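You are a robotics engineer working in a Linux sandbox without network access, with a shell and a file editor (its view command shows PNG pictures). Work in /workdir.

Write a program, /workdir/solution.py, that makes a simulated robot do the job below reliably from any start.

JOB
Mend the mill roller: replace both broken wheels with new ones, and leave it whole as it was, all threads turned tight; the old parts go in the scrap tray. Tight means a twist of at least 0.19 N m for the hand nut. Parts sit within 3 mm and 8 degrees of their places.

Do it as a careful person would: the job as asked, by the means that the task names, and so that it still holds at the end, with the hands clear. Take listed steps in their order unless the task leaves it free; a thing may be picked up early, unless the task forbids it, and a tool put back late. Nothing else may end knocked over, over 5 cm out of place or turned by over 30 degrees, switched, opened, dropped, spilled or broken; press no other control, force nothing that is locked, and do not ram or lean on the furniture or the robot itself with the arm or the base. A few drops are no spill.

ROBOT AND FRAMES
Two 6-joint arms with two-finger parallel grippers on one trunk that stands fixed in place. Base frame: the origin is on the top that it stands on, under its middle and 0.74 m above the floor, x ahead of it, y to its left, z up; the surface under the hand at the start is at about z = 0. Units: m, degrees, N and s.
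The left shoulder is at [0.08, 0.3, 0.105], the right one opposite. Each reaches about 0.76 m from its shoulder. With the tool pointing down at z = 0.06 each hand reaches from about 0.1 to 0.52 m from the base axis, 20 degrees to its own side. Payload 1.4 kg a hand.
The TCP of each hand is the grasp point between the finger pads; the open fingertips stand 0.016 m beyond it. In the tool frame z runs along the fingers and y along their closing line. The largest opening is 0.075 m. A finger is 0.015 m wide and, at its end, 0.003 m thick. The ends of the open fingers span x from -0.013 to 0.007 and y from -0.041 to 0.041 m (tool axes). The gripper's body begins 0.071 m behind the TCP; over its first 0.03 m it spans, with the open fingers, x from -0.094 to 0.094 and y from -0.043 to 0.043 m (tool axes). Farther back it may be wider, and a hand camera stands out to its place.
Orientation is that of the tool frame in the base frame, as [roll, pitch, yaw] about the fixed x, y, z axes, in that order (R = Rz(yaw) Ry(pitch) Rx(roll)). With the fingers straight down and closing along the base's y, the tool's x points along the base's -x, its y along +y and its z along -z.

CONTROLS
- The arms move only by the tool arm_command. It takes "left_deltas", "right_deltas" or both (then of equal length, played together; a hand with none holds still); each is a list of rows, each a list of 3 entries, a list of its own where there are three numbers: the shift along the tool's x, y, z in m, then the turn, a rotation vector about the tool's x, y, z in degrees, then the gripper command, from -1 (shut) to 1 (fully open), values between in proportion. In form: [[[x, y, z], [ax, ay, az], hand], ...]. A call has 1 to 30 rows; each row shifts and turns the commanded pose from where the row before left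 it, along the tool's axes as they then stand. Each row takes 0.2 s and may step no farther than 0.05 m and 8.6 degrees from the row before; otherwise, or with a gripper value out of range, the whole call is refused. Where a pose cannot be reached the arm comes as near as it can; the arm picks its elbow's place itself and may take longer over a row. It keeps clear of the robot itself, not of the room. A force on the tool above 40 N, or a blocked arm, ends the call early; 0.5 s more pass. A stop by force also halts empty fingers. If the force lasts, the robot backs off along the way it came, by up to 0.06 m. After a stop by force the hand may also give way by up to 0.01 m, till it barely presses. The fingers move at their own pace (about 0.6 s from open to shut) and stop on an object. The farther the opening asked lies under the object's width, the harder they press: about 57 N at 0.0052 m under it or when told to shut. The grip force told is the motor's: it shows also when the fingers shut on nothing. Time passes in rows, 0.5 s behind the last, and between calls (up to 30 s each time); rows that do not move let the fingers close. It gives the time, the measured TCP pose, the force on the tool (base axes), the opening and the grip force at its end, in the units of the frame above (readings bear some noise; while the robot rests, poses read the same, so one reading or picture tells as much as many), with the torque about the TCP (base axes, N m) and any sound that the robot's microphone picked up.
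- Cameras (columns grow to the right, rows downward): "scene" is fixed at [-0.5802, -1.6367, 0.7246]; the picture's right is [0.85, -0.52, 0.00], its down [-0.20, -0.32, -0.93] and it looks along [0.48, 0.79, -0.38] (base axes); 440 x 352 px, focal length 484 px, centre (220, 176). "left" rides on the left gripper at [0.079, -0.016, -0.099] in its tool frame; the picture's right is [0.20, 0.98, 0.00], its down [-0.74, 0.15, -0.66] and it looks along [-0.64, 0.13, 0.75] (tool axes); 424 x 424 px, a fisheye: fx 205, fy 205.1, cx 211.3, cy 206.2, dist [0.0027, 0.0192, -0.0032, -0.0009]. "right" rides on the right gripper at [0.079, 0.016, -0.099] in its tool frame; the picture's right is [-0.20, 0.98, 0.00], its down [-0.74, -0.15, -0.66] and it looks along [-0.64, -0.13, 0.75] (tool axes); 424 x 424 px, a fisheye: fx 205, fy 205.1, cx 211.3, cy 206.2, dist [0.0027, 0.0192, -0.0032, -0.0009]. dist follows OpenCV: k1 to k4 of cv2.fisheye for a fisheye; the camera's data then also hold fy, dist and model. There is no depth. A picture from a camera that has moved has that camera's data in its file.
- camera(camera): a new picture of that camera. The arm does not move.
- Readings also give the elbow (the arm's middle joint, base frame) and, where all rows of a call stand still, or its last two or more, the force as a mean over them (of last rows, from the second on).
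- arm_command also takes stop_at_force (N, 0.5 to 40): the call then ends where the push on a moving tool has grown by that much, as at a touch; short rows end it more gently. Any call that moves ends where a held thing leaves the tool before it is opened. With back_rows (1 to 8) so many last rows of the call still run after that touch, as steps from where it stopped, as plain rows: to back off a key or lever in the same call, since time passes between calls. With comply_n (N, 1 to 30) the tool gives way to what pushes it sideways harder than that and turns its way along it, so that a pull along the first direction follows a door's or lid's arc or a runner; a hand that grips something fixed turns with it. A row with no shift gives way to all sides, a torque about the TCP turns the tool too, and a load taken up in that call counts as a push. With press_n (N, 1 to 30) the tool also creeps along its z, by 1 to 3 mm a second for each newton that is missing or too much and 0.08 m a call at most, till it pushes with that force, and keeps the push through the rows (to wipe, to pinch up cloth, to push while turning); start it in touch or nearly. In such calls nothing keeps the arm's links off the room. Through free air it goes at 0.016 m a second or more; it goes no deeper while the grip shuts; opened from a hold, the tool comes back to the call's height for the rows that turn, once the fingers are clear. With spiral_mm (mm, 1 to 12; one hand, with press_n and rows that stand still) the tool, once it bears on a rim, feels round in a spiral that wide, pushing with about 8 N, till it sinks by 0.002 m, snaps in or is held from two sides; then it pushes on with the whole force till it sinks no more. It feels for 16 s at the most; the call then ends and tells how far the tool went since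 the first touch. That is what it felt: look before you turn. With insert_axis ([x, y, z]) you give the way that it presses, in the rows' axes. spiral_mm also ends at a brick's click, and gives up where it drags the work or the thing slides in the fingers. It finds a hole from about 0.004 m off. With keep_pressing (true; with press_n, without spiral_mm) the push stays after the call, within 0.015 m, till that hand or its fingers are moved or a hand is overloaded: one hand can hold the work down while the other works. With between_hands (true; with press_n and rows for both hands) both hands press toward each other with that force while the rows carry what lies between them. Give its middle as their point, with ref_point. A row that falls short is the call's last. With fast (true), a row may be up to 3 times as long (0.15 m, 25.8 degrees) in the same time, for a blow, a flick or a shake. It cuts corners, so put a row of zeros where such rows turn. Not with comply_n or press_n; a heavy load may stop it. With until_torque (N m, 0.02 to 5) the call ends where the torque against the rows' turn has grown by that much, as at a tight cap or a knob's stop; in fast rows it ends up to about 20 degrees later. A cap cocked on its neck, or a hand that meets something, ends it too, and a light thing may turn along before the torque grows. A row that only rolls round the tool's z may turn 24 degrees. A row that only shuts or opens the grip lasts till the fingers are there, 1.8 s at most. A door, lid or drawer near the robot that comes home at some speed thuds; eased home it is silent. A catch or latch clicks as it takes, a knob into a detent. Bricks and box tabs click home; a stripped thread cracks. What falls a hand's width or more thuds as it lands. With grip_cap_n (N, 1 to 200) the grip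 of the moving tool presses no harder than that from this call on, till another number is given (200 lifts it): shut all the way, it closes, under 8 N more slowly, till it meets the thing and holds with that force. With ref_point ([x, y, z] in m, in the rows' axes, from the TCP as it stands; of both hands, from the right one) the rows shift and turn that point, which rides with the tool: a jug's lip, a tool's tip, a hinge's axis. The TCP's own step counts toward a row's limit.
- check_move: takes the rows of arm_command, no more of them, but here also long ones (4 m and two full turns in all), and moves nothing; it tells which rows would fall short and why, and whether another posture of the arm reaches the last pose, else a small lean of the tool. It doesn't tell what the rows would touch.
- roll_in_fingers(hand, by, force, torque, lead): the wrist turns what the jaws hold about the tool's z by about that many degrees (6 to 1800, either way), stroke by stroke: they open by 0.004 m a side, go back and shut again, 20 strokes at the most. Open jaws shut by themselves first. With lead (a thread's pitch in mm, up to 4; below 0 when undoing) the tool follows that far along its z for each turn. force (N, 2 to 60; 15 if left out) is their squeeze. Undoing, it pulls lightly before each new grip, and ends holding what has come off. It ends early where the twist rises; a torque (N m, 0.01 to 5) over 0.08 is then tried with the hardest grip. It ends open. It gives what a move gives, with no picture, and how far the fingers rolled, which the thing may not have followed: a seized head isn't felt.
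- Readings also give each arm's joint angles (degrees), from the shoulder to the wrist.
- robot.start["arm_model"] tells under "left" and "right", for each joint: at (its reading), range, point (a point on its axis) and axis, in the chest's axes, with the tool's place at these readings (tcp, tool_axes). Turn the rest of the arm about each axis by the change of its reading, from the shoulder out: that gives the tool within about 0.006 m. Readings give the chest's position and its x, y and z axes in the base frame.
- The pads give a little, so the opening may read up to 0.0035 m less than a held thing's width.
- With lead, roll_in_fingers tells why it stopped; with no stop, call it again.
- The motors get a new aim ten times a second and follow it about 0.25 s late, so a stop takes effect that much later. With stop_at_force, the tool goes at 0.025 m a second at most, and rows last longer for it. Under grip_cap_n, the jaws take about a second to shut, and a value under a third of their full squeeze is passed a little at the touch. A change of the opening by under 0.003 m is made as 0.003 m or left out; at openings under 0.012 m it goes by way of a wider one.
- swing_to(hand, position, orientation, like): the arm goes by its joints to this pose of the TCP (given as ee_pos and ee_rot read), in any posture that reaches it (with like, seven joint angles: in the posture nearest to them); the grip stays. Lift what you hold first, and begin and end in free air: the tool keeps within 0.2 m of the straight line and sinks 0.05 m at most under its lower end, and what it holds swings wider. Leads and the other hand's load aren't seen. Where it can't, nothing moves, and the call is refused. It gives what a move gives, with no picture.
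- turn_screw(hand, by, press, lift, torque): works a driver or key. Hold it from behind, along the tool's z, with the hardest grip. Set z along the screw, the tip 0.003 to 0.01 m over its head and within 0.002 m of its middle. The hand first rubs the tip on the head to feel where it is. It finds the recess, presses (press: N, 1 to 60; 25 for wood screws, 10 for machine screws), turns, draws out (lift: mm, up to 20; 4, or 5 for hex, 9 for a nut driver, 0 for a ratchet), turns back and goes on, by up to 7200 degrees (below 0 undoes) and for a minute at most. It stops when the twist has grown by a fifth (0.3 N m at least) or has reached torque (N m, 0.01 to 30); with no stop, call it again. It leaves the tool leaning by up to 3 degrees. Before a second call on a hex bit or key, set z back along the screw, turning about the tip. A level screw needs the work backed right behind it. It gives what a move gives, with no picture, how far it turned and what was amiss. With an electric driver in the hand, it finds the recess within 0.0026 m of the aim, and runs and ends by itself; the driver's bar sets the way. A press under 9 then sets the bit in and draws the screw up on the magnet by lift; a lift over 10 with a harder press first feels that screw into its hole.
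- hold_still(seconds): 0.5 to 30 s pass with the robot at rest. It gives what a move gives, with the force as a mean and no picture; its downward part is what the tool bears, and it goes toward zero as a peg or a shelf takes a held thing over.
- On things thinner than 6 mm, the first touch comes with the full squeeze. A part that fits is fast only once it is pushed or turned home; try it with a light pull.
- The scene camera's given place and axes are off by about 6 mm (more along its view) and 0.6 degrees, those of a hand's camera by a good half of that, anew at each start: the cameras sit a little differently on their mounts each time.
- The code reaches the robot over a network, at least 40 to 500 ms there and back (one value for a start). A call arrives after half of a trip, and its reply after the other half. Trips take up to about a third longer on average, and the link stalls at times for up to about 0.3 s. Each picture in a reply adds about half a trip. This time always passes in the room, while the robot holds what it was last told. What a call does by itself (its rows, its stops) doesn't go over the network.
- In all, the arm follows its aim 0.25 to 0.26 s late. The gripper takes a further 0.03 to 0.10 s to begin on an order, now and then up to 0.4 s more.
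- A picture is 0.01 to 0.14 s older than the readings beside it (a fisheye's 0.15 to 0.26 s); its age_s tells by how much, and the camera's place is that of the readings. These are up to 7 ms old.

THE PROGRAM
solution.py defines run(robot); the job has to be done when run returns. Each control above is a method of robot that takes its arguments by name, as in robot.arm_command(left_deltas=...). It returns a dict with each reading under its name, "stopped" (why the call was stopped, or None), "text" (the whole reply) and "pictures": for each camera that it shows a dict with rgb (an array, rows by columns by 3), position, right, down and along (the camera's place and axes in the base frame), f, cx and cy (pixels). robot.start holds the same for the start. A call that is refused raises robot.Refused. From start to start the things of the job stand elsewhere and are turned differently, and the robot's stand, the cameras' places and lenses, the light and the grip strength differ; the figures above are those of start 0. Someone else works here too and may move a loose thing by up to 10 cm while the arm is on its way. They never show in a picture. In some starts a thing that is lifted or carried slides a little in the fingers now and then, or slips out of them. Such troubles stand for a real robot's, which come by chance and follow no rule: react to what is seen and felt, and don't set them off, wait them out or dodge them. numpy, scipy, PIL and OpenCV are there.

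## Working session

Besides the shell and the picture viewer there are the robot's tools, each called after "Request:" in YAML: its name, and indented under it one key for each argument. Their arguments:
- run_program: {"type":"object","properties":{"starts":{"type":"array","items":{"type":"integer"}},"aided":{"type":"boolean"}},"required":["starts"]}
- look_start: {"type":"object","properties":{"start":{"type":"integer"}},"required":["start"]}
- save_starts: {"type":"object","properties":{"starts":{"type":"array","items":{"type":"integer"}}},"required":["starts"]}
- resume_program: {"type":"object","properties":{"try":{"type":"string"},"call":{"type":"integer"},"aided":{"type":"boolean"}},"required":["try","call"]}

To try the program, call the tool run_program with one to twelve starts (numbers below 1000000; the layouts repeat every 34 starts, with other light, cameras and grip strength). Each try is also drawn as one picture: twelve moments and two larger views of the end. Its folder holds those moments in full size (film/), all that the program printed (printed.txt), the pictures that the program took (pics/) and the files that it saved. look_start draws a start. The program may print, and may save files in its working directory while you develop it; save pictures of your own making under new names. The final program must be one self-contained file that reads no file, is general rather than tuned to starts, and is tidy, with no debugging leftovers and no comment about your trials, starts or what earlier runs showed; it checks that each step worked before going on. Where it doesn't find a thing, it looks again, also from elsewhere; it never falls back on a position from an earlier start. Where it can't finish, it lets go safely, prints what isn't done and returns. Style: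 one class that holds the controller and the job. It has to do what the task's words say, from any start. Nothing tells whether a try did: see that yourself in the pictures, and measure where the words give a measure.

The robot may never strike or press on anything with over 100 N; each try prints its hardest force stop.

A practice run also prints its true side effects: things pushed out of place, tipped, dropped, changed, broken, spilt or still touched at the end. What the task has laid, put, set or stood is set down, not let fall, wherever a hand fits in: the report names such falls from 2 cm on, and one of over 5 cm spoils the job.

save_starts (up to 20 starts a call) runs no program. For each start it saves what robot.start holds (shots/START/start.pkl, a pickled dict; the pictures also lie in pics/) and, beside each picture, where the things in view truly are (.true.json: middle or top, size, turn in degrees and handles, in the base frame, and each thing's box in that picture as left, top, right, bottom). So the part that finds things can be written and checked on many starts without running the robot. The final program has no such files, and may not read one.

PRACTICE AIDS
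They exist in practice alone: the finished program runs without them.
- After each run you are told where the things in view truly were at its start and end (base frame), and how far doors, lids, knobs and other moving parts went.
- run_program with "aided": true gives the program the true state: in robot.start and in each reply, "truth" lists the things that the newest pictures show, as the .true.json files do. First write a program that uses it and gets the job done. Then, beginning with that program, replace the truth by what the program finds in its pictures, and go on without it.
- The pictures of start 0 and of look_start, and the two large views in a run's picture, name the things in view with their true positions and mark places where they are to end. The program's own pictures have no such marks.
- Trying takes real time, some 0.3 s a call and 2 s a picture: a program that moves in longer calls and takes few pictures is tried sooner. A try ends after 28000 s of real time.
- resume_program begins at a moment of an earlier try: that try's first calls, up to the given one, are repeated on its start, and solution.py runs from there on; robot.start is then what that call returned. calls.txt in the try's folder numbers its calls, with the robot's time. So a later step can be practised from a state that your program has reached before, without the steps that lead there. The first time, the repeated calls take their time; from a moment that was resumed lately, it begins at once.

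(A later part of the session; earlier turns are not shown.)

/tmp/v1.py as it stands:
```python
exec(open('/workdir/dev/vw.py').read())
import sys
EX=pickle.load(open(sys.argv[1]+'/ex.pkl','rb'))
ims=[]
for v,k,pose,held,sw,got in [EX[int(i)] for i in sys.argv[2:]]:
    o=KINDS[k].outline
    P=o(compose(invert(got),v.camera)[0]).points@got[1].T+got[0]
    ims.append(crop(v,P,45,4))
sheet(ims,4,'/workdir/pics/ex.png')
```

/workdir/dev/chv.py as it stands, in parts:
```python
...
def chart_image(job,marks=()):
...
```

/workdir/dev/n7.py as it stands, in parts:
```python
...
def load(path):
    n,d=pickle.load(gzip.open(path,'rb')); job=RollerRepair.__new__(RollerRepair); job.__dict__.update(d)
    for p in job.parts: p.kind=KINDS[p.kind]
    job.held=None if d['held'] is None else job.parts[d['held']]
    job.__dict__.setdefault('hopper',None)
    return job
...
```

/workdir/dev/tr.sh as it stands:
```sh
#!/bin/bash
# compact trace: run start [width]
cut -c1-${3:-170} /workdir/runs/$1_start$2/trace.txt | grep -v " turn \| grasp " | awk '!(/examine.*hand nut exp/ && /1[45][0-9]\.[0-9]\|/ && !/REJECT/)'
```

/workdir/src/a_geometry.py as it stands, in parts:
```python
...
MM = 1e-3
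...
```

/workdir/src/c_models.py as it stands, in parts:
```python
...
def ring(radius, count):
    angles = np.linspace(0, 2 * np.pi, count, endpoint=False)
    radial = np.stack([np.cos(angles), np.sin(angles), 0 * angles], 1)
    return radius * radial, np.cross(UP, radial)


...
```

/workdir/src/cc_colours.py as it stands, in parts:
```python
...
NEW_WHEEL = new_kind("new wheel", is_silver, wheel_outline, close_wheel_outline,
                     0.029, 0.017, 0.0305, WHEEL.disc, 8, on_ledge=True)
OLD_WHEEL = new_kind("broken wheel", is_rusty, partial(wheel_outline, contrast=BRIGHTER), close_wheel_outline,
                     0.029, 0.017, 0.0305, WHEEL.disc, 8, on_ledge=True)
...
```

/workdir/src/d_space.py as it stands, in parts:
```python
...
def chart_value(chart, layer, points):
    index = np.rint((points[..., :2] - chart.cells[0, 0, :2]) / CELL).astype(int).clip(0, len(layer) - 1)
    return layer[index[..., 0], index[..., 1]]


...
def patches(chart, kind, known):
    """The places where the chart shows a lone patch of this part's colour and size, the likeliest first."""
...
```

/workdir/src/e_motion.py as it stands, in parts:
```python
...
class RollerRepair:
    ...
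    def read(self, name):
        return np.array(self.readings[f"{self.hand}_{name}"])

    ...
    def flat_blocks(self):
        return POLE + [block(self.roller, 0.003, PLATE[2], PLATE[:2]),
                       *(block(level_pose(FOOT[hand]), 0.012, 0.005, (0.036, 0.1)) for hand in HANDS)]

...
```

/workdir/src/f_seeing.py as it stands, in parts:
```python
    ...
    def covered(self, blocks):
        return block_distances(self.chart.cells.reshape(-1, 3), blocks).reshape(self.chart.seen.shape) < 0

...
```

Request:
run_program:
  starts: [347,358,356,343,342,351,360,353,365,362,359,371]

```text
start 347: the program ran to its end; ended at 1544 s after 1092 calls; force stops 0; side effects: none; picture: runs/031_start347/film.png
truly, at the start (base frame, m): crusher wheel middle [0.125, -0.2, 0.034], turned -90.0 degrees; crusher wheel middle [0.125, -0.2, 0.061], turned -90.0 degrees; crusher wheel middle [0.174, 0.209, 0.009], turned -49.0 degrees; crusher wheel middle [0.069, -0.078, 0.009], turned 1.0 degrees; drive gear middle [0.125, -0.2, 0.141], turned -90.0 degrees; hand nut middle [0.123, -0.2, 0.163], turned -90.0 degrees; broken wheel middle [0.125, -0.2, 0.088], turned -90.0 degrees; broken wheel middle [0.125, -0.2, 0.115], turned -90.0 degrees; scrap top [0.09, -0.5, 0.004], turned -90.0 degrees; apple mill hopper middle [0.398, 0.24, 0.072], turned -82.0 degrees; leaflet middle [0.336, -0.543, 0.133], turned -76.0 degrees; scrap tray middle [0.09, -0.5, 0.015], turned -90.0 degrees
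truly, at the end (base frame, m): crusher wheel middle [0.125, -0.2, 0.034], turned -90.0 degrees; crusher wheel middle [0.125, -0.2, 0.061], turned -90.0 degrees; crusher wheel middle [0.125, -0.2, 0.088], turned -91.0 degrees; crusher wheel middle [0.125, -0.2, 0.115], turned 0.0 degrees; drive gear middle [0.125, -0.2, 0.141], turned -88.0 degrees; hand nut middle [0.123, -0.2, 0.163], turned -81.0 degrees; broken wheel middle [0.093, -0.467, 0.013], turned -156.0 degrees; broken wheel middle [0.093, -0.538, 0.013], turned 160.0 degrees; scrap top [0.09, -0.5, 0.004], turned -90.0 degrees; apple mill hopper middle [0.398, 0.24, 0.072], turned -82.0 degrees
Trying again: the hand nut slipped out of the fingers
The roller is mended.

start 358: the program ran to its end; ended at 1091 s after 557 calls; force stops 1, the hardest at 57 N; side effects: none; picture: runs/031_start358/film.png
truly, at the start (base frame, m): crusher wheel middle [0.225, -0.2, 0.034], turned -90.0 degrees; spacer middle [0.225, -0.2, 0.048], turned -90.0 degrees; crusher wheel middle [0.225, -0.2, 0.061], turned -90.0 degrees; spacer middle [0.225, -0.2, 0.075], turned -90.0 degrees; crusher wheel middle [0.134, -0.204, 0.009], turned -57.0 degrees; spacer middle [0.225, -0.2, 0.101], turned -90.0 degrees; crusher wheel middle [0.27, -0.032, 0.009], turned 5.0 degrees; spacer middle [0.225, -0.2, 0.128], turned -90.0 degrees; drive gear middle [0.225, -0.2, 0.141], turned -90.0 degrees; hand nut middle [0.223, -0.2, 0.163], turned -90.0 degrees; broken wheel middle [0.225, -0.2, 0.088], turned -90.0 degrees; broken wheel middle [0.225, -0.2, 0.115], turned -90.0 degrees; scrap top [0.19, -0.5, 0.004], turned -90.0 degrees; apple mill hopper middle [0.5, 0.24, 0.072], turned -82.0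 degrees; leaflet middle [0.422, -0.559, 0.133], turned -75.0 degrees; scrap tray middle [0.19, -0.5, 0.015], turned -90.0 degrees
truly, at the end (base frame, m): crusher wheel middle [0.225, -0.2, 0.034], turned -90.0 degrees; spacer middle [0.225, -0.2, 0.048], turned -90.0 degrees; crusher wheel middle [0.225, -0.2, 0.061], turned -90.0 degrees; spacer middle [0.225, -0.2, 0.075], turned -90.0 degrees; crusher wheel middle [0.225, -0.2, 0.088], turned 0.0 degrees; spacer middle [0.225, -0.2, 0.101], turned -90.0 degrees; crusher wheel middle [0.225, -0.2, 0.115], turned 0.0 degrees; spacer middle [0.225, -0.2, 0.128], turned -90.0 degrees; drive gear middle [0.225, -0.2, 0.141], turned -89.0 degrees; hand nut middle [0.223, -0.201, 0.163], turned -70.0 degrees; broken wheel middle [0.189, -0.467, 0.013], turned 158.0 degrees; broken wheel middle [0.193, -0.534, 0.013], turned 178.0 degrees; scrap top [0.19, -0.5, 0.004], turned -90.0 degrees; scrap tray middle [0.19, -0.5, 0.015], turned -90.0 degrees; apple mill hopper middle [0.5, 0.24, 0.072], turned -82.0 degrees
Trying again: stopped in row 16 (right hand): the force on the tool passed its limit at 57 N (the readings are from after the stop); the commanded pose is now the measured one
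The roller is mended.

start 356: the program ran to its end; ended at 1110 s after 536 calls; force stops 0; side effects: none; picture: runs/031_start356/film.png
truly, at the start (base frame, m): crusher wheel middle [0.225, -0.2, 0.034], turned -90.0 degrees; crusher wheel middle [0.225, -0.2, 0.061], turned -90.0 degrees; spacer middle [0.225, -0.2, 0.075], turned -90.0 degrees; crusher wheel middle [0.154, -0.053, 0.009], turned -32.0 degrees; spacer middle [0.225, -0.2, 0.101], turned -90.0 degrees; crusher wheel middle [0.123, -0.166, 0.009], turned 18.0 degrees; spacer middle [0.225, -0.2, 0.128], turned -90.0 degrees; drive gear middle [0.225, -0.2, 0.141], turned -90.0 degrees; hand nut middle [0.223, -0.2, 0.163], turned -90.0 degrees; broken wheel middle [0.225, -0.2, 0.088], turned -90.0 degrees; broken wheel middle [0.225, -0.2, 0.115], turned -90.0 degrees; scrap top [0.19, -0.5, 0.004], turned -90.0 degrees; leaflet middle [0.429, -0.423, 0.133], turned -102.0 degrees; apple mill hopper middle [0.5, 0.24, 0.072], turned -82.0 degrees; scrap tray middle [0.19, -0.5, 0.015], turned -90.0 degrees
truly, at the end (base frame, m): crusher wheel middle [0.225, -0.2, 0.034], turned -90.0 degrees; crusher wheel middle [0.225, -0.2, 0.061], turned -90.0 degrees; spacer middle [0.225, -0.2, 0.075], turned -90.0 degrees; crusher wheel middle [0.225, -0.2, 0.088], turned -91.0 degrees; spacer middle [0.225, -0.2, 0.101], turned -91.0 degrees; crusher wheel middle [0.225, -0.2, 0.115], turned 0.0 degrees; drive gear middle [0.225, -0.2, 0.141], turned -89.0 degrees; hand nut middle [0.224, -0.201, 0.163], turned -41.0 degrees; broken wheel middle [0.19, -0.536, 0.013], turned 150.0 degrees; broken wheel middle [0.189, -0.467, 0.013], turned 159.0 degrees; scrap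 top [0.19, -0.5, 0.004], turned -90.0 degrees; leaflet middle [0.429, -0.423, 0.133], turned -102.0 degrees; scrap tray middle [0.19, -0.5, 0.015], turned -90.0 degrees; apple mill hopper middle [0.5, 0.24, 0.072], turned -82.0 degrees
The roller is mended.

start 343: the program ran to its end; ended at 1096 s after 553 calls; force stops 0; side effects: none; picture: runs/031_start343/film.png
truly, at the start (base frame, m): crusher wheel middle [0.225, -0.2, 0.034], turned -90.0 degrees; crusher wheel middle [0.225, -0.2, 0.061], turned -90.0 degrees; crusher wheel middle [0.104, -0.154, 0.009], turned 36.0 degrees; crusher wheel middle [0.174, -0.007, 0.009], turned 112.0 degrees; drive gear middle [0.225, -0.2, 0.141], turned -90.0 degrees; hand nut middle [0.223, -0.2, 0.163], turned -90.0 degrees; broken wheel middle [0.225, -0.2, 0.088], turned -90.0 degrees; broken wheel middle [0.225, -0.2, 0.115], turned -90.0 degrees; scrap top [0.19, -0.5, 0.004], turned -90.0 degrees; leaflet middle [0.412, -0.419, 0.133], turned -99.0 degrees; apple mill hopper middle [0.5, 0.24, 0.072], turned -82.0 degrees; scrap tray middle [0.19, -0.5, 0.015], turned -90.0 degrees
truly, at the end (base frame, m): crusher wheel middle [0.225, -0.2, 0.034], turned -90.0 degrees; crusher wheel middle [0.225, -0.2, 0.061], turned -90.0 degrees; crusher wheel middle [0.225, -0.2, 0.115], turned -90.0 degrees; crusher wheel middle [0.225, -0.2, 0.088], turned 90.0 degrees; drive gear middle [0.225, -0.2, 0.141], turned -89.0 degrees; hand nut middle [0.224, -0.201, 0.163], turned -49.0 degrees; broken wheel middle [0.194, -0.537, 0.013], turned 168.0 degrees; broken wheel middle [0.191, -0.466, 0.013], turned 159.0 degrees; scrap top [0.19, -0.5, 0.004], turned -90.0 degrees; leaflet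 middle [0.412, -0.419, 0.133], turned -99.0 degrees; scrap tray middle [0.19, -0.5, 0.015], turned -90.0 degrees
The roller is mended.

start 342: the program ran to its end; ended at 942 s after 561 calls; force stops 0; side effects: none; picture: runs/031_start342/film.png
truly, at the start (base frame, m): crusher wheel middle [0.194, 0.159, 0.034], turned 45.0 degrees; crusher wheel middle [0.194, 0.159, 0.061], turned 45.0 degrees; crusher wheel middle [0.093, 0.054, 0.009], turned -16.0 degrees; crusher wheel middle [0.235, -0.048, 0.009], turned 17.0 degrees; drive gear middle [0.194, 0.159, 0.141], turned 45.0 degrees; hand nut middle [0.196, 0.158, 0.163], turned 45.0 degrees; broken wheel middle [0.194, 0.159, 0.088], turned 45.0 degrees; broken wheel middle [0.194, 0.159, 0.115], turned 45.0 degrees; scrap top [0.431, 0.346, 0.004], turned 45.0 degrees; scrap tray middle [0.431, 0.346, 0.015], turned 45.0 degrees; leaflet middle [0.248, 0.577, 0.133], turned 30.0 degrees
truly, at the end (base frame, m): crusher wheel middle [0.195, 0.159, 0.034], turned 45.0 degrees; crusher wheel middle [0.195, 0.159, 0.061], turned 45.0 degrees; crusher wheel middle [0.195, 0.159, 0.115], turned 45.0 degrees; crusher wheel middle [0.194, 0.159, 0.088], turned 45.0 degrees; drive gear middle [0.195, 0.159, 0.141], turned 46.0 degrees; hand nut middle [0.196, 0.16, 0.163], turned 106.0 degrees; broken wheel middle [0.418, 0.324, 0.013], turned 109.0 degrees; broken wheel middle [0.467, 0.373, 0.013], turned 115.0 degrees; scrap top [0.431, 0.346, 0.004], turned 45.0 degrees; scrap tray middle [0.431, 0.346, 0.015], turned 45.0 degrees; leaflet middle [0.248, 0.577, 0.133], turned 30.0 degrees
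The roller is mended.

start 351: the program ran to its end; ended at 975 s after 572 calls; force stops 0; side effects: none; picture: runs/031_start351/film.png
truly, at the start (base frame, m): crusher wheel middle [0.225, -0.2, 0.034], turned -90.0 degrees; spacer middle [0.225, -0.2, 0.048], turned -90.0 degrees; crusher wheel middle [0.225, -0.2, 0.061], turned -90.0 degrees; spacer middle [0.225, -0.2, 0.075], turned -90.0 degrees; spacer middle [0.225, -0.2, 0.101], turned -90.0 degrees; crusher wheel middle [0.427, -0.098, 0.009], turned -23.0 degrees; spacer middle [0.225, -0.2, 0.128], turned -90.0 degrees; drive gear middle [0.225, -0.2, 0.141], turned -90.0 degrees; hand nut middle [0.223, -0.2, 0.163], turned -90.0 degrees; broken wheel middle [0.225, -0.2, 0.088], turned -90.0 degrees; broken wheel middle [0.225, -0.2, 0.115], turned -90.0 degrees; scrap top [0.19, -0.5, 0.004], turned -90.0 degrees; apple mill hopper middle [0.5, 0.24, 0.072], turned -82.0 degrees; leaflet middle [0.435, -0.526, 0.133], turned -111.0 degrees; scrap tray middle [0.19, -0.5, 0.015], turned -90.0 degrees
truly, at the end (base frame, m): crusher wheel middle [0.225, -0.2, 0.034], turned -90.0 degrees; spacer middle [0.225, -0.2, 0.048], turned -90.0 degrees; crusher wheel middle [0.225, -0.2, 0.061], turned -90.0 degrees; spacer middle [0.225, -0.2, 0.075], turned -90.0 degrees; crusher wheel middle [0.225, -0.2, 0.088], turned -180.0 degrees; spacer middle [0.225, -0.2, 0.101], turned -89.0 degrees; crusher wheel middle [0.225, -0.2, 0.115], turned 0.0 degrees; spacer middle [0.225, -0.2, 0.128], turned -90.0 degrees; drive gear middle [0.225, -0.2, 0.141], turned -89.0 degrees; hand nut middle [0.225, -0.202, 0.163], turned -13.0 degrees; broken wheel middle [0.194,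 -0.536, 0.013], turned 152.0 degrees; broken wheel middle [0.195, -0.464, 0.013], turned 164.0 degrees; scrap top [0.19, -0.5, 0.004], turned -90.0 degrees; scrap tray middle [0.19, -0.5, 0.015], turned -90.0 degrees; leaflet middle [0.435, -0.526, 0.133], turned -111.0 degrees; apple mill hopper middle [0.5, 0.24, 0.072], turned -82.0 degrees
Trying again: the new wheel is not where it was
The roller is mended.

start 360: the program ran to its end; ended at 962 s after 552 calls; force stops 0; side effects: none; picture: runs/031_start360/film.png
truly, at the start (base frame, m): crusher wheel middle [0.225, -0.2, 0.034], turned -90.0 degrees; spacer middle [0.225, -0.2, 0.048], turned -90.0 degrees; crusher wheel middle [0.225, -0.2, 0.061], turned -90.0 degrees; spacer middle [0.225, -0.2, 0.075], turned -90.0 degrees; crusher wheel middle [0.371, 0.017, 0.009], turned -169.0 degrees; spacer middle [0.225, -0.2, 0.101], turned -90.0 degrees; crusher wheel middle [0.068, -0.098, 0.009], turned 77.0 degrees; spacer middle [0.225, -0.2, 0.128], turned -90.0 degrees; drive gear middle [0.225, -0.2, 0.141], turned -90.0 degrees; hand nut middle [0.223, -0.2, 0.163], turned -89.0 degrees; broken wheel middle [0.225, -0.2, 0.088], turned -90.0 degrees; broken wheel middle [0.225, -0.2, 0.115], turned -90.0 degrees; apple mill hopper middle [0.5, 0.24, 0.072], turned -82.0 degrees; leaflet middle [0.434, -0.521, 0.133], turned -79.0 degrees; scrap tray middle [0.19, -0.5, 0.015], turned -90.0 degrees
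truly, at the end (base frame, m): crusher wheel middle [0.225, -0.2, 0.034], turned -90.0 degrees; spacer middle [0.225, -0.2, 0.048], turned -90.0 degrees; crusher wheel middle [0.225, -0.2, 0.061], turned -90.0 degrees; spacer middle [0.225, -0.2, 0.075], turned -90.0 degrees; crusher wheel middle [0.225, -0.2, 0.088], turned 179.0 degrees; spacer middle [0.225, -0.2, 0.101], turned -90.0 degrees; crusher wheel middle [0.225, -0.2, 0.115], turned 0.0 degrees; spacer middle [0.225, -0.2, 0.128], turned -90.0 degrees; drive gear middle [0.225, -0.2, 0.141], turned -89.0 degrees; hand nut middle [0.223, -0.2, 0.163], turned -77.0 degrees; broken wheel middle [0.191, -0.464, 0.013], turned 171.0 degrees; broken wheel middle [0.194, -0.537, 0.013], turned 163.0 degrees; scrap tray middle [0.19, -0.5, 0.015], turned -90.0 degrees; leaflet middle [0.434, -0.521, 0.133], turned -79.0 degrees
Trying again: the gear slipped out of the fingers
The roller is mended.

start 353: the program ran to its end; ended at 986 s after 550 calls; force stops 0; side effects: none; picture: runs/031_start353/film.png
truly, at the start (base frame, m): crusher wheel middle [0.225, -0.15, 0.034], turned -90.0 degrees; spacer middle [0.225, -0.15, 0.048], turned -90.0 degrees; crusher wheel middle [0.225, -0.15, 0.061], turned -90.0 degrees; spacer middle [0.225, -0.15, 0.075], turned -90.0 degrees; crusher wheel middle [0.218, -0.016, 0.009], turned 90.0 degrees; spacer middle [0.225, -0.15, 0.101], turned -90.0 degrees; crusher wheel middle [0.275, 0.156, 0.009], turned 74.0 degrees; spacer middle [0.225, -0.15, 0.128], turned -90.0 degrees; drive gear middle [0.225, -0.15, 0.141], turned -90.0 degrees; hand nut middle [0.223, -0.15, 0.163], turned -90.0 degrees; broken wheel middle [0.225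, -0.15, 0.088], turned -90.0 degrees; broken wheel middle [0.225, -0.15, 0.115], turned -90.0 degrees; scrap top [0.19, -0.45, 0.004], turned -90.0 degrees; apple mill hopper middle [0.5, 0.29, 0.072], turned -82.0 degrees; leaflet middle [0.447, -0.473, 0.133], turned -76.0 degrees; scrap tray middle [0.19, -0.45, 0.015], turned -90.0 degrees
truly, at the end (base frame, m): crusher wheel middle [0.225, -0.15, 0.034], turned -90.0 degrees; spacer middle [0.225, -0.15, 0.048], turned -90.0 degrees; crusher wheel middle [0.225, -0.15, 0.061], turned -90.0 degrees; spacer middle [0.225, -0.15, 0.075], turned -90.0 degrees; crusher wheel middle [0.225, -0.15, 0.115], turned 90.0 degrees; spacer middle [0.225, -0.15, 0.101], turned -90.0 degrees; crusher wheel middle [0.225, -0.15, 0.088], turned 90.0 degrees; spacer middle [0.225, -0.15, 0.128], turned -90.0 degrees; drive gear middle [0.225, -0.15, 0.141], turned -90.0 degrees; hand nut middle [0.223, -0.151, 0.163], turned -62.0 degrees; broken wheel middle [0.192, -0.417, 0.013], turned 155.0 degrees; broken wheel middle [0.192, -0.489, 0.013], turned 156.0 degrees; scrap top [0.19, -0.45, 0.004], turned -90.0 degrees; scrap tray middle [0.19, -0.45, 0.015], turned -90.0 degrees; apple mill hopper middle [0.5, 0.29, 0.072], turned -82.0 degrees; leaflet middle [0.447, -0.473, 0.133], turned -76.0 degrees
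The roller is mended.

start 365: the program ran to its end; ended at 979 s after 545 calls; force stops 0; side effects: none; picture: runs/031_start365/film.png
truly, at the start (base frame, m): crusher wheel middle [0.225, -0.2, 0.034], turned -90.0 degrees; crusher wheel middle [0.225, -0.2, 0.061], turned -90.0 degrees; crusher wheel middle [0.186, -0.027, 0.009], turned -81.0 degrees; crusher wheel middle [0.266, 0.192, 0.009], turned -172.0 degrees; drive gear middle [0.225, -0.2, 0.141], turned -90.0 degrees; hand nut middle [0.223, -0.2, 0.163], turned -90.0 degrees; broken wheel middle [0.225, -0.2, 0.088], turned -90.0 degrees; broken wheel middle [0.225, -0.2, 0.115], turned -90.0 degrees; scrap top [0.19, -0.5, 0.004], turned -90.0 degrees; apple mill hopper middle [0.5, 0.24, 0.072], turned -82.0 degrees; leaflet middle [0.409, -0.495, 0.133], turned -93.0 degrees; scrap tray middle [0.19, -0.5, 0.015], turned -90.0 degrees
truly, at the end (base frame, m): crusher wheel middle [0.225, -0.2, 0.034], turned -90.0 degrees; crusher wheel middle [0.225, -0.2, 0.061], turned -90.0 degrees; crusher wheel middle [0.225, -0.2, 0.115], turned -90.0 degrees; crusher wheel middle [0.225, -0.2, 0.088], turned 180.0 degrees; drive gear middle [0.225, -0.2, 0.141], turned -90.0 degrees; hand nut middle [0.224, -0.201, 0.163], turned -35.0 degrees; broken wheel middle [0.193, -0.536, 0.013], turned 165.0 degrees; broken wheel middle [0.193, -0.464, 0.013], turned 160.0 degrees; scrap top [0.19, -0.5, 0.004], turned -90.0 degrees; leaflet middle [0.409, -0.495, 0.133], turned -93.0 degrees; scrap tray middle [0.19, -0.5, 0.015], turned -90.0 degrees; apple mill hopper middle [0.5, 0.24, 0.072], turned -82.0 degrees
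The roller is mended.

start 362: the program ran to its end; ended at 998 s after 604 calls; force stops 0; side effects: none; picture: runs/031_start362/film.png
truly, at the start (base frame, m): crusher wheel middle [0.225, -0.2, 0.034], turned -90.0 degrees; spacer middle [0.225, -0.2, 0.048], turned -90.0 degrees; crusher wheel middle [0.225, -0.2, 0.061], turned -90.0 degrees; spacer middle [0.225, -0.2, 0.075], turned -90.0 degrees; crusher wheel middle [0.092, -0.08, 0.009], turned 48.0 degrees; spacer middle [0.225, -0.2, 0.101], turned -90.0 degrees; crusher wheel middle [0.321, -0.116, 0.009], turned 5.0 degrees; spacer middle [0.225, -0.2, 0.128], turned -90.0 degrees; drive gear middle [0.225, -0.2, 0.141], turned -90.0 degrees; hand nut middle [0.223, -0.2, 0.163], turned -90.0 degrees; broken wheel middle [0.225, -0.2, 0.088], turned -90.0 degrees; broken wheel middle [0.225, -0.2, 0.115], turned -90.0 degrees; scrap top [0.19, -0.5, 0.004], turned -90.0 degrees; apple mill hopper middle [0.5, 0.24, 0.072], turned -82.0 degrees; leaflet middle [0.468, -0.483, 0.133], turned -75.0 degrees; scrap tray middle [0.19, -0.5, 0.015], turned -90.0 degrees
truly, at the end (base frame, m): crusher wheel middle [0.225, -0.2, 0.034], turned -90.0 degrees; spacer middle [0.225, -0.2, 0.048], turned -90.0 degrees; crusher wheel middle [0.225, -0.2, 0.061], turned -90.0 degrees; spacer middle [0.225, -0.2, 0.075], turned -90.0 degrees; crusher wheel middle [0.225, -0.2, 0.115], turned 0.0 degrees; spacer middle [0.225, -0.2, 0.101], turned -90.0 degrees; crusher wheel middle [0.225, -0.2, 0.088], turned 0.0 degrees; spacer middle [0.225, -0.2, 0.128], turned -91.0 degrees; drive gear middle [0.225, -0.2, 0.141], turned -89.0 degrees; hand nut middle [0.224, -0.201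, 0.163], turned -43.0 degrees; broken wheel middle [0.191, -0.533, 0.013], turned 166.0 degrees; broken wheel middle [0.228, -0.389, 0.009], turned 125.0 degrees; scrap top [0.19, -0.5, 0.004], turned -90.0 degrees; scrap tray middle [0.19, -0.5, 0.015], turned -90.0 degrees; leaflet middle [0.468, -0.483, 0.133], turned -75.0 degrees; apple mill hopper middle [0.5, 0.24, 0.072], turned -82.0 degrees
Trying again: the broken wheel slipped out of the fingers
Trying again: the broken wheel is not where it was
Trying again: the broken wheel is not where it was
Trying again: the broken wheel is not where it was
The roller is mended.

start 359: the program ran to its end; ended at 1036 s after 585 calls; force stops 0; side effects: none; picture: runs/031_start359/film.png
truly, at the start (base frame, m): crusher wheel middle [0.225, -0.2, 0.034], turned -90.0 degrees; crusher wheel middle [0.225, -0.2, 0.061], turned -90.0 degrees; crusher wheel middle [0.312, -0.021, 0.009], turned -42.0 degrees; crusher wheel middle [0.176, 0.021, 0.009], turned -148.0 degrees; drive gear middle [0.225, -0.2, 0.141], turned -90.0 degrees; hand nut middle [0.223, -0.2, 0.163], turned -90.0 degrees; broken wheel middle [0.225, -0.2, 0.088], turned -90.0 degrees; broken wheel middle [0.225, -0.2, 0.115], turned -90.0 degrees; scrap top [0.19, -0.5, 0.004], turned -90.0 degrees; leaflet middle [0.428, -0.457, 0.133], turned -103.0 degrees; apple mill hopper middle [0.5, 0.24, 0.072], turned -82.0 degrees; scrap tray middle [0.19, -0.5, 0.015], turned -90.0 degrees
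truly, at the end (base frame, m): crusher wheel middle [0.225, -0.2, 0.034], turned -90.0 degrees; crusher wheel middle [0.225, -0.2, 0.061], turned -90.0 degrees; crusher wheel middle [0.225, -0.2, 0.088], turned -90.0 degrees; crusher wheel middle [0.225, -0.2, 0.115], turned 180.0 degrees; drive gear middle [0.225, -0.2, 0.141], turned -89.0 degrees; hand nut middle [0.224, -0.201, 0.163], turned -34.0 degrees; leaflet middle [0.428, -0.457, 0.133], turned -103.0 degrees; scrap tray middle [0.19, -0.5, 0.015], turned -90.0 degrees
Trying again: the new wheel is not where it was
Trying again: the arm does not get to a pose
Trying again: the new wheel can't be reached
Trying again: the new wheel is not where it was
The roller is mended.

start 371: the program ran to its end; ended at 1009 s after 534 calls; force stops 0; side effects: none; picture: runs/031_start371/film.png
truly, at the start (base frame, m): crusher wheel middle [0.225, -0.2, 0.034], turned -90.0 degrees; crusher wheel middle [0.225, -0.2, 0.061], turned -90.0 degrees; crusher wheel middle [0.23, -0.049, 0.009], turned 36.0 degrees; crusher wheel middle [0.425, -0.025, 0.009], turned 129.0 degrees; drive gear middle [0.225, -0.2, 0.141], turned -90.0 degrees; hand nut middle [0.223, -0.2, 0.163], turned -90.0 degrees; broken wheel middle [0.225, -0.2, 0.088], turned -90.0 degrees; broken wheel middle [0.225, -0.2, 0.115], turned -90.0 degrees; apple mill hopper middle [0.5, 0.24, 0.072], turned -82.0 degrees; leaflet middle [0.426, -0.543, 0.133], turned -95.0 degrees; scrap tray middle [0.19, -0.5, 0.015], turned -90.0 degrees
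truly, at the end (base frame, m): crusher wheel middle [0.225, -0.2, 0.034], turned -90.0 degrees; crusher wheel middle [0.225, -0.2, 0.061], turned -90.0 degrees; crusher wheel middle [0.225, -0.2, 0.115], turned -1.0 degrees; crusher wheel middle [0.225, -0.2, 0.088], turned 91.0 degrees; drive gear middle [0.225, -0.2, 0.141], turned -89.0 degrees; hand nut middle [0.224, -0.202, 0.163], turned -26.0 degrees; broken wheel middle [0.193, -0.539, 0.013], turned 160.0 degrees; scrap tray middle [0.19, -0.5, 0.015], turned -90.0 degrees; apple mill hopper middle [0.5, 0.24, 0.072], turned -82.0 degrees; leaflet middle [0.426, -0.543, 0.133], turned -95.0 degrees
The roller is mended.
```

```bash
cd /workdir; ./dev/tr.sh 031 362 170 | sed -n '/== remove broken/,/== mount new/p' | head -60; echo ------; ./dev/tr.sh 031 358 170 | grep -B8 -A12 STOP | head -50
```

```text
 234  389s == remove broken wheel 3
 243  402s press (2,) {'rows': 5}  [1.6 0.8 1.7]
 244  403s take gap 30.5 at (228.4 -192.0 109.4|90.8 t0.0) hold [ 2.1 -0.  24.7]
 246  408s SLIP broken wheel (218.7 -374.8 142.6|34.4 t3.6)
 246  408s TROUBLE the broken wheel slipped out of the fingers
 246  408s == remove broken wheel 3
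 249  412s find broken wheel (235.2 -388.9 0.0|0.0 t0.0)
 252  416s examine#20 broken wheel exp (232.2 -392.2 0.0|0.0 t0.0) got (229.9 -395.5 4.0|43.6 t0.4) share 0.34 good 35 REJECT
 252  416s TROUBLE the broken wheel is not where it was
 252  416s == remove broken wheel 3
 267  435s survey tray (198.8 -492.7 0.0|90.0 t0.0)
 267  435s find broken wheel (181.2 -581.8 0.0|0.0 t0.0)
 271  445s examine#21 broken wheel exp (181.2 -581.8 0.0|0.0 t0.0) got (172.2 -581.8 -1.4|-14.6 t0.2) share 0.24 good 26 REJECT
 271  445s TROUBLE the broken wheel is not where it was
 271  445s == remove broken wheel 3
 274  450s find broken wheel (243.5 -573.9 0.0|0.0 t0.0)
 277  454s examine#22 broken wheel exp (235.2 -580.2 0.0|0.0 t0.0) got (244.1 -582.1 3.3|9.3 t0.3) share 0.20 good 21 REJECT
 277  454s TROUBLE the broken wheel is not where it was
 277  454s == remove broken wheel 3
 292  471s survey tray (200.8 -492.8 0.0|90.0 t0.0)
 292  471s find broken wheel (162.0 -423.7 0.0|0.0 t0.0)
 292  471s == remove spacer 4
 300  486s take gap 28.5 at (228.4 -192.0 96.5|90.8 t0.0) hold [ 1.59  0.   20.77]
 305  496s press (4,) {} (405.9 -139.0 -2.8|69.8 t0.4) [-0.8  0.4  1.8]
 307  498s == remove broken wheel 5
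 316  512s press (2,) {'rows': 5}  [0.  1.2 2.2]
 317  514s take gap 30.5 at (228.4 -192.0 83.1|90.8 t0.0) hold [ 3.06 -0.   24.32]
 323  526s press (4,) {} (200.7 -528.3 9.0|-13.6 t0.1) [-1.9  2.1  4.5]
 325  528s == mount new wheel 6
------
 258  494s take gap 28.6 at (224.6 -201.2 96.5|90.1 t0.0) hold [ 1.14  0.   20.68]
 263  506s press (4,) {} (220.9 44.9 -4.1|125.2 t0.1) [ 0.2 -0.1  1.9]
 265  508s == remove broken wheel 5
 272  522s press (2,) {'rows': 5}  [1.4 1.6 2.8]
 273  524s take gap 30.4 at (224.6 -201.2 82.0|90.1 t0.0) hold [ 2.74  0.   24.62]
 278  537s press (4,) {} (189.1 -466.2 5.5|-21.7 t0.3) [-0.5 -0.3  0.8]
 280  539s == mount new wheel 6
 284  549s examine#20 new wheel exp (132.4 -205.0 0.0|0.0 t0.0) got (134.6 -204.8 0.1|32.6 t0.4) share 0.97 good 105 
 285  555s STOP stopped in row 16 (right hand): the force on the tool passed its limit at 57 N (the readings are from after th (140.4 -195.5 89.7|-162.4 t166.2)
 285  555s TROUBLE stopped in row 16 (right hand): the force on the tool passed its limit at 57 N (the readings are from after the stop); the commanded pose is now the me
 285  555s == mount new wheel 6
 288  558s examine#21 new wheel exp (134.6 -204.8 0.1|32.6 t0.0) got (134.2 -205.0 0.4|33.2 t0.8) share 0.91 good 96 
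 290  562s examine#22 new wheel exp (134.2 -205.0 0.4|33.2 t0.0) got (133.5 -205.1 0.6|32.9 t0.5) share 0.92 good 93 
 296  571s press (2,) {'rows': 5}  [ 1.  -0.3  0.8]
 297  572s take gap 30.7 at (133.5 -205.1 4.6|32.9 t0.0) hold [ 2.11 -0.   24.56]
 300  578s examine#23 new wheel HELD (228.0 -201.6 171.3|89.4 t3.9) got (228.4 -200.8 167.3|89.4 t4.6) share 0.71 good 81 
 302  580s examine#24 new wheel HELD (226.3 -200.0 169.9|90.4 t5.6) got (226.6 -199.1 169.4|90.6 t5.6) share 0.71 good 82 
 309  591s press (6,) {'rows': 10} (225.1 -201.1 139.9|90.2 t0.1) [1.9 1.2 1.3]
 311  595s press (6,) {} (224.7 -201.7 79.1|89.8 t0.3) [1.5 1.6 6.6]
 313  599s == mount spacer 4
 316  605s examine#25 spacer exp (220.9 44.9 0.0|125.2 t0.0) got (222.3 45.3 -6.1|124.1 t0.7) share 0.89 good 68 
```

```bash
cd /workdir && ./dev/tr.sh 031 359 170 | grep -v "press (6\|HELD" | sed -n '/survey/,/== mount spacer/p' | head -70
```

```text
  42   57s survey tray (196.7 -495.9 0.0|90.0 t0.0)
  43   58s find new wheel (308.2 -17.6 0.0|0.0 t0.0)
  44   59s find new wheel (21.8 121.1 0.0|0.0 t0.0)
  44   59s == remove hand nut 0
  44   59s nut range 15 [-60.   57.5]
 195  337s nut free
 195  337s take gap 47.3 at (224.3 -197.1 162.2|-54.2 t0.3) hold [ 4.09  0.   19.53]
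 201  347s press (4,) {} (201.0 -57.4 -0.3|-83.3 t0.2) [-0.7  0.2  0.4]
 203  349s == remove gear 1
 211  362s take gap 54.9 at (225.4 -196.0 133.0|-89.3 t0.0) hold [ 1.34  0.   20.68]
 216  372s press (4,) {} (338.1 -104.7 -2.0|-115.0 t0.2) [-2.1 -2.2  0.7]
 218  374s == remove spacer 2
 226  386s take gap 28.7 at (225.4 -196.0 123.0|-89.3 t0.0) hold [ 2.88  0.   20.18]
 231  397s press (4,) {} (109.0 -22.6 -1.0|-24.9 t0.2) [-0.4 -0.5  2. ]
 233  399s == remove broken wheel 3
 241  412s press (2,) {'rows': 5}  [1.6 0.3 0.9]
 242  414s take gap 30.4 at (225.4 -196.0 109.2|-89.3 t0.0) hold [ 2.69  0.   24.4 ]
 247  425s press (4,) {} (196.6 -461.6 8.0|160.3 t0.1) [-1.1  1.4  3.6]
 249  427s == remove spacer 4
 257  442s take gap 28.7 at (225.4 -196.0 96.5|-89.3 t0.0) hold [ 1.95 -0.   21.48]
 263  454s press (4,) {} (126.0 74.2 -3.7|-40.3 t0.1) [0.1 1.1 6.3]
 265  457s == remove broken wheel 5
 275  473s press (2,) {'rows': 5}  [0.8 0.9 2.6]
 276  474s take gap 30.4 at (225.4 -196.0 82.6|-89.3 t0.0) hold [ 2.57  0.   24.55]
 281  486s press (4,) {} (196.6 -531.6 6.8|149.9 t0.2) [-0.1 -1.5  6.4]
 283  489s == mount new wheel 6
 287  498s examine#20 new wheel exp (306.2 -20.7 0.0|0.0 t0.0) got (311.3 -19.0 -4.0|-41.2 t0.6) share 0.89 good 93 
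 289  501s examine#21 new wheel exp (311.3 -19.0 -4.0|-41.2 t0.0) got (311.6 -20.1 -2.4|-41.3 t0.4) share 0.91 good 88 
 295  508s press (2,) {'rows': 5}  [ 0.3 -0.6  0.4]
 296  510s take gap 30.4 at (311.6 -20.1 -0.5|-41.3 t0.0) hold [ 3.37  0.   24.34]
 308  531s == mount spacer 4
 348  594s survey tray (196.7 -497.6 0.0|90.0 t0.0)
 348  594s find new wheel (10.5 241.4 0.0|0.0 t0.0)
 349  596s TROUBLE the new wheel can't be reached
 349  596s == mount new wheel 7
 350  597s find new wheel (103.0 156.5 0.0|0.0 t0.0)
 354  610s examine#27 new wheel exp (103.0 156.5 0.0|0.0 t0.0) got (109.2 168.3 -0.7|11.8 t0.4) share 0.11 good 10 REJECT
 354  610s TROUBLE the new wheel is not where it was
 354  610s == mount new wheel 7
 367  628s survey tray (196.6 -495.8 0.0|90.0 t0.0)
 367  628s find new wheel (168.7 25.4 0.0|0.0 t0.0)
 370  638s examine#28 new wheel exp (172.3 17.5 0.0|0.0 t0.0) got (175.6 21.3 -2.8|32.9 t0.7) share 0.84 good 86 
 372  641s examine#29 new wheel exp (175.6 21.3 -2.8|32.9 t0.0) got (175.7 21.4 -3.2|33.2 t1.0) share 0.91 good 88 
 375  645s press (2,) {'rows': 5}  [-0.3 -0.7  4.2]
 376  647s take gap 30.4 at (175.7 21.4 -1.1|33.2 t0.0) hold [ 2.14  0.   24.67]
 388  668s == mount spacer 2
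```

```bash
cd /workdir && python3 /tmp/v1.py runs/031_start362 20 21 22; cat dev/chv.py; cat dev/hd.py; ./dev/tr.sh 031 359 170 | sed -n '/ 308 /,/ 350 /p'; ls runs/031_start362/*.pkz runs/031_start359/*.pkz runs/031_start358/*.pkz | xargs -n1 basename | tr '\n' ' '
```

```text
import sys
exec(open('/workdir/dev/n7.py').read().split("\nif __name__")[0])
def chart_image(job,marks=()):
    c=job.chart
    t=c.tint; g=np.exp(t[...,2]+np.log(130)); rgb=np.dstack([g*np.exp(t[...,0]+job.wood[0]),g,g*np.exp(t[...,1]+job.wood[1])]).clip(0,255)*c.seen[...,None]
    a=rgb.astype(np.uint8); b=a.copy()
    b[(c.bare==0)&c.seen]=(0,160,255); b[c.open==0]=(255,0,0)
    out=[]
    for im in (a,b):
        im=cv2.resize(im[::-1,::-1],None,fx=2,fy=2,interpolation=cv2.INTER_NEAREST).copy()
        for m in marks:
            i=(len(c.seen)-1-(np.array(m[:2])-c.cells[0,0,:2])/CELL)*2
            cv2.circle(im,(int(i[1]),int(i[0])),4,(0,255,0),-1)
        out.append(im)
    return np.hstack(out)
if __name__=='__main__':
    job=load(sys.argv[1]); cv2.imwrite('/workdir/pics/chart.png',chart_image(job,eval(sys.argv[2]) if len(sys.argv)>2 else ())[...,::-1])
import sys,re,subprocess,ast
exec(open('/workdir/dev/n7.py').read().split("\nif __name__")[0])
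def hopper_of(job):
    # true hopper in the arm's calibrated frame (shifted with the roller)
    if job.hand=='left': return None
    r=job.roller[0]; return level_pose((r[0]+0.275,r[1]+0.44),-82)
def dist(P,H):
    L=(P-H[0])@H[1]; half=0.075+(0.132-0.075)*np.clip(L[:,2]/0.143,0,1)
    a=np.hypot(np.maximum(abs(L[:,0])-half,0),np.maximum(abs(L[:,1])-half,0)); b=np.maximum(L[:,2]-0.143,0)
    rim=np.hypot(np.hypot(np.maximum(abs(L[:,0])-.132,0),np.maximum(abs(L[:,1])-.132,0)),L[:,2]-0.143)
    return np.minimum(np.hypot(a*0.93,b),rim)
if __name__=='__main__':
 for d in sorted(glob.glob('/workdir/runs/02[46]_start*')):
    job=load(d+'/ck_end.pkz'); H=hopper_of(job)
    if H is None: continue
    L=pickle.load(open(d+'/log.pkl','rb')); best=(1,0)
    for e in L[35:]:
        if 'right_ee_pos' not in e: continue
        job.readings=e; t=job.tool(); S=np.array([*BODY_SPHERES,*FINGER_SPHERES+[0,.025,0,0],*(FINGER_SPHERES+[0,.025,0,0])*[1,-1,1,1]])
        best=min(best,((dist(t[0]+S[:,:3]@t[1].T,H)-S[:,3]).min(),e['n']))
    print(d[-12:],'%.0f mm at call %d'%(best[0]/MM,best[1]))
 308  531s == mount spacer 4
 311  537s examine#23 spacer exp (126.0 74.2 0.0|-40.3 t0.0) got (124.6 75.1 -3.8|-35.4 t1.0) share 0.83 good 63 
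 313  539s examine#24 spacer exp (124.6 75.1 -3.8|-35.4 t0.0) got (125.0 74.8 -4.2|-38.8 t1.0) share 0.97 good 74 
 318  545s take gap 28.3 at (125.0 74.8 -4.2|-38.8 t0.0) hold [ 1.98 -0.   20.28]
 321  552s examine#25 spacer HELD (223.8 -197.0 172.4|-89.6 t0.4) got (223.2 -197.2 173.9|-93.2 t1.6) share 0.90 good 52 
 328  561s press (6,) {'rows': 10} (226.3 -196.2 142.9|-89.5 t0.8) [1.2 1.3 5.9]
 330  565s press (6,) {} (225.8 -196.4 94.8|-89.4 t0.2) [0.2 0.  7.4]
 332  568s == mount new wheel 7
 335  575s examine#26 new wheel exp (21.8 121.1 0.0|0.0 t0.0) got (22.5 107.6 0.0|-42.0 t0.0) share 0.00 good 0 REJECT
 335  575s TROUBLE the new wheel is not where it was
 335  575s == mount new wheel 7
 337  578s OOR row 4 (row 4: the arm would meet the robot's body; short by 0.024 m and 7.0 degrees) (33.0 61.1 121.5|-21.0 t150.4)
 337  578s TROUBLE the arm does not get to a pose
 337  578s == mount new wheel 7
 348  594s survey tray (196.7 -497.6 0.0|90.0 t0.0)
 348  594s find new wheel (10.5 241.4 0.0|0.0 t0.0)
 349  596s TROUBLE the new wheel can't be reached
 349  596s == mount new wheel 7
 350  597s find new wheel (103.0 156.5 0.0|0.0 t0.0)
ck_end.pkz ck_mount0_402.pkz ck_mount1_382.pkz ck_mount2_358.pkz ck_mount4_313.pkz ck_mount6_280.pkz ck_mount6_285.pkz ck_mount7_333.pkz ck_remove0_44.pkz ck_remove1_204.pkz ck_remove2_219.pkz ck_remove3_234.pkz ck_remove4_251.pkz ck_remove5_265.pkz ck_end.pkz ck_mount0_432.pkz ck_mount1_409.pkz ck_mount2_388.pkz ck_mount4_308.pkz ck_mount6_283.pkz ck_mount7_332.pkz ck_mount7_335.pkz ck_mount7_337.pkz ck_mount7_349.pkz ck_mount7_354.pkz ck_remove0_44.pkz ck_remove1_203.pkz ck_remove2_218.pkz ck_remove3_233.pkz ck_remove4_249.pkz ck_remove5_265.pkz ck_end.pkz ck_mount0_446.pkz ck_mount1_424.pkz ck_mount2_400.pkz ck_mount4_351.pkz ck_mount6_325.pkz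 ck_mount7_375.pkz ck_remove0_44.pkz ck_remove1_202.pkz ck_remove2_217.pkz ck_remove3_234.pkz ck_remove3_246.pkz ck_remove3_252.pkz ck_remove3_271.pkz ck_remove3_277.pkz ck_remove4_292.pkz ck_remove5_307.pkz 
```

View /workdir/pics/ex.png

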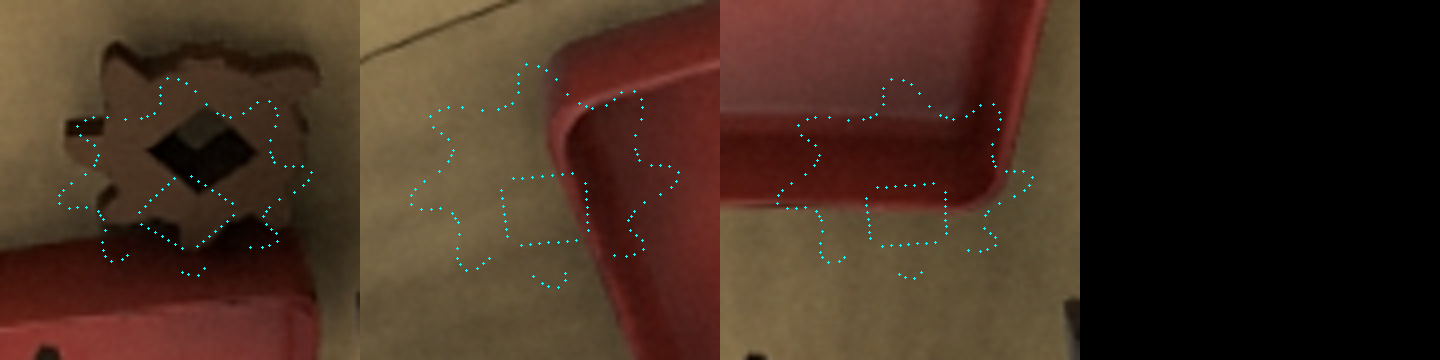

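```bash
cd /workdir && cat > /tmp/c1.py <<'E'
exec(open('/workdir/dev/chv.py').read().split("if __name__=='__main__':\n    job=load(sys")[0])
ims=[]
for f,kind in (('031_start359/ck_remove0_44',NEW_WHEEL),('031_start362/ck_remove4_292',OLD_WHEEL)):
    job=load('/workdir/runs/'+f+'.pkz'); P=patches(job.chart,kind,job.covered(job.flat_blocks())); print([p[:2]/MM for p in P], job.hopper and job.hopper[0])
    ims.append(chart_image(job,P)[:,:682])
    for p in P: print(p[:2]/MM, chart_value(job.chart,job.chart.tint,p+ring(0.015,5)[0]).round(2).tolist())
cv2.imwrite('/workdir/pics/chart.png',np.hstack(ims)[...,::-1])
E
python3 /tmp/c1.py; cat dev/lg.py; python3 dev/lg.py 031 358 282 286
```

```text
[array([308.2, -17.6], dtype=float32), array([ 21.8, 121.1], dtype=float32), array([172.5,  25.3], dtype=float32), array([106.9, 171.9], dtype=float32), array([106.9, -32.6], dtype=float32), array([-40.9, 318.2], dtype=float32), array([-33.2, 256.4], dtype=float32), array([195.6, 110.1], dtype=float32)] None
[308.2 -17.6] [[-0.11999999731779099, 0.25, -0.1599999964237213], [-0.15000000596046448, 0.28999999165534973, 0.1599999964237213], [-0.14000000059604645, 0.27000001072883606, 0.07000000029802322], [-0.05999999865889549, 0.12999999523162842, -0.05000000074505806], [-0.09000000357627869, 0.20999999344348907, -0.07999999821186066]]
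[ 21.8 121.1] [[-0.23000000417232513, 0.14000000059604645, 0.23999999463558197], [-0.23000000417232513, 0.20000000298023224, 0.23999999463558197], [-0.23000000417232513, 0.23999999463558197, 0.23999999463558197], [0.0, 0.0, 0.0], [-0.23000000417232513, 0.20999999344348907, 0.23999999463558197]]
[172.5  25.3] [[-0.09000000357627869, 0.23000000417232513, -0.1599999964237213], [-0.009999999776482582, 0.14000000059604645, -0.5299999713897705], [-0.12999999523162842, 0.27000001072883606, 0.03999999910593033], [-0.10000000149011612, 0.20999999344348907, -0.10999999940395355], [-0.14000000059604645, 0.27000001072883606, 0.029999999329447746]]
[106.9 171.9] [[-0.23000000417232513, 0.14000000059604645, 0.23999999463558197], [-0.23000000417232513, 0.12999999523162842, 0.23000000417232513], [-0.23000000417232513, 0.17000000178813934, 0.23999999463558197], [-0.23000000417232513, 0.17000000178813934, 0.23999999463558197], [-0.2199999988079071, 0.10999999940395355, 0.2199999988079071]]
[106.9 -32.6] [[-0.20999999344348907, 0.07999999821186066, 0.20999999344348907], [-0.23000000417232513, 0.20999999344348907, 0.25], [-0.23000000417232513, 0.10999999940395355, 0.23999999463558197], [-0.23000000417232513, 0.10000000149011612, 0.23999999463558197], [-0.23000000417232513, 0.17000000178813934, 0.23999999463558197]]
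[-40.9 318.2] [[-0.23000000417232513, 0.25, 0.23999999463558197], [-0.23000000417232513, 0.27000001072883606, 0.23999999463558197], [-0.23000000417232513, 0.28999999165534973, 0.23999999463558197], [-0.23000000417232513, 0.28999999165534973, 0.23999999463558197], [-0.23000000417232513, 0.2800000011920929, 0.23999999463558197]]
[-33.2 256.4] [[-0.23000000417232513, 0.27000001072883606, 0.23999999463558197], [-0.23000000417232513, 0.25, 0.23999999463558197], [-0.23000000417232513, 0.25999999046325684, 0.23999999463558197], [-0.23000000417232513, 0.2800000011920929, 0.23999999463558197], [-0.23000000417232513, 0.28999999165534973, 0.23999999463558197]]
[195.6 110.1] [[-0.23000000417232513, 0.09000000357627869, 0.23999999463558197], [-0.23000000417232513, 0.1599999964237213, 0.23999999463558197], [-0.23000000417232513, 0.11999999731779099, 0.25], [-0.23000000417232513, 0.10999999940395355, 0.23999999463558197], [-0.23000000417232513, 0.14000000059604645, 0.23999999463558197]]
[array([ 235.1, -388. ], dtype=float32), array([ 238.9, -576.9], dtype=float32), array([ 177.4, -577.9], dtype=float32), array([ 162. , -423.7], dtype=float32)] [0.5 0.2 0. ]
[ 235.1 -388. ] [[0.2800000011920929, -0.09000000357627869, -1.75], [0.17000000178813934, 0.029999999329447746, -0.5699999928474426], [0.1599999964237213, 0.029999999329447746, -0.6100000143051147], [0.17000000178813934, 0.029999999329447746, -0.75], [0.17000000178813934, 0.029999999329447746, -0.6100000143051147]]
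[ 238.9 -576.9] [[0.6700000166893005, 0.1899999976158142, -1.1799999475479126], [0.5, 0.25, -0.7799999713897705], [0.5099999904632568, 0.27000001072883606, -0.7400000095367432], [0.8899999856948853, 0.07000000029802322, -1.4500000476837158], [0.9100000262260437, 0.10000000149011612, -1.3899999856948853]]
[ 177.4 -577.9] [[0.800000011920929, 0.10999999940395355, -1.3899999856948853], [0.4099999964237213, 0.2800000011920929, -0.6200000047683716], [0.38999998569488525, 0.27000001072883606, -0.6899999976158142], [0.8999999761581421, 0.029999999329447746, -1.6399999856948853], [0.8999999761581421, 0.05000000074505806, -1.4700000286102295]]
[ 162.  -423.7] [[0.8500000238418579, 0.03999999910593033, -1.3300000429153442], [0.019999999552965164, 0.019999999552965164, -0.4300000071525574], [0.38999998569488525, -0.07000000029802322, -1.0199999809265137], [0.5299999713897705, 0.27000001072883606, -0.7799999713897705], [0.6200000047683716, 0.23999999463558197, -0.699999988079071]]
import pickle,sys,numpy as np
run,st,a,b=sys.argv[1],sys.argv[2],int(sys.argv[3]),int(sys.argv[4])
L=pickle.load(open(f'/workdir/runs/{run}_start{st}/log.pkl','rb'))
np.set_printoptions(precision=1,suppress=True,linewidth=200)
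for d in L[1:]:
    if not a<=d['n']<=b: continue
    name,k=d['call']
    if name!='arm_command': print(d['n'],name); continue
    h='left' if 'left_deltas' in k else 'right'; R=k[h+'_deltas']
    print(d['n'],'%.1f'%d['time_s'],len(R),'rows d',np.sum([r[0] for r in R],0)*1e3,'p',np.array(d[h+'_ee_pos'])*1e3,'F',np.array(d[h+'_force']),'Tz %.2f'%d[h+'_ft_torque'][2],'gap %.1f g %.0f'%(d[h+'_finger_gap']*1e3,d[h+'_grasp_force']),*[f'{x}={y}' for x,y in k.items() if 'deltas' not in x and 'axis' not in x],(d['stopped'] or '')[28:70])
282 548.4 30 rows d [ 96.8 255.  -48.8] p [ 133.1 -206.9   81.5] F [ 1.2 -0.8  1.6] Tz -0.03 gap 49.5 g 0 
283 549.4 1 rows d [0. 0. 0.] p [ 133.  -206.9   81.5] F [ 0.4 -0.1  1.2] Tz -0.03 gap 49.5 g 0 
284 camera
285 554.6 17 rows d [ 28.5 -50.2  17.9] p [ 142.  -194.1   87.8] F [-2.5 -0.8  2. ] Tz -0.02 gap 49.3 g 0 d): the force on the tool passed its limit
286 555.8 2 rows d [0. 0. 0.] p [ 142.  -194.1   87.8] F [-3.  -0.1  2.4] Tz 0.03 gap 49.3 g 0 grip_cap_n=200 
```

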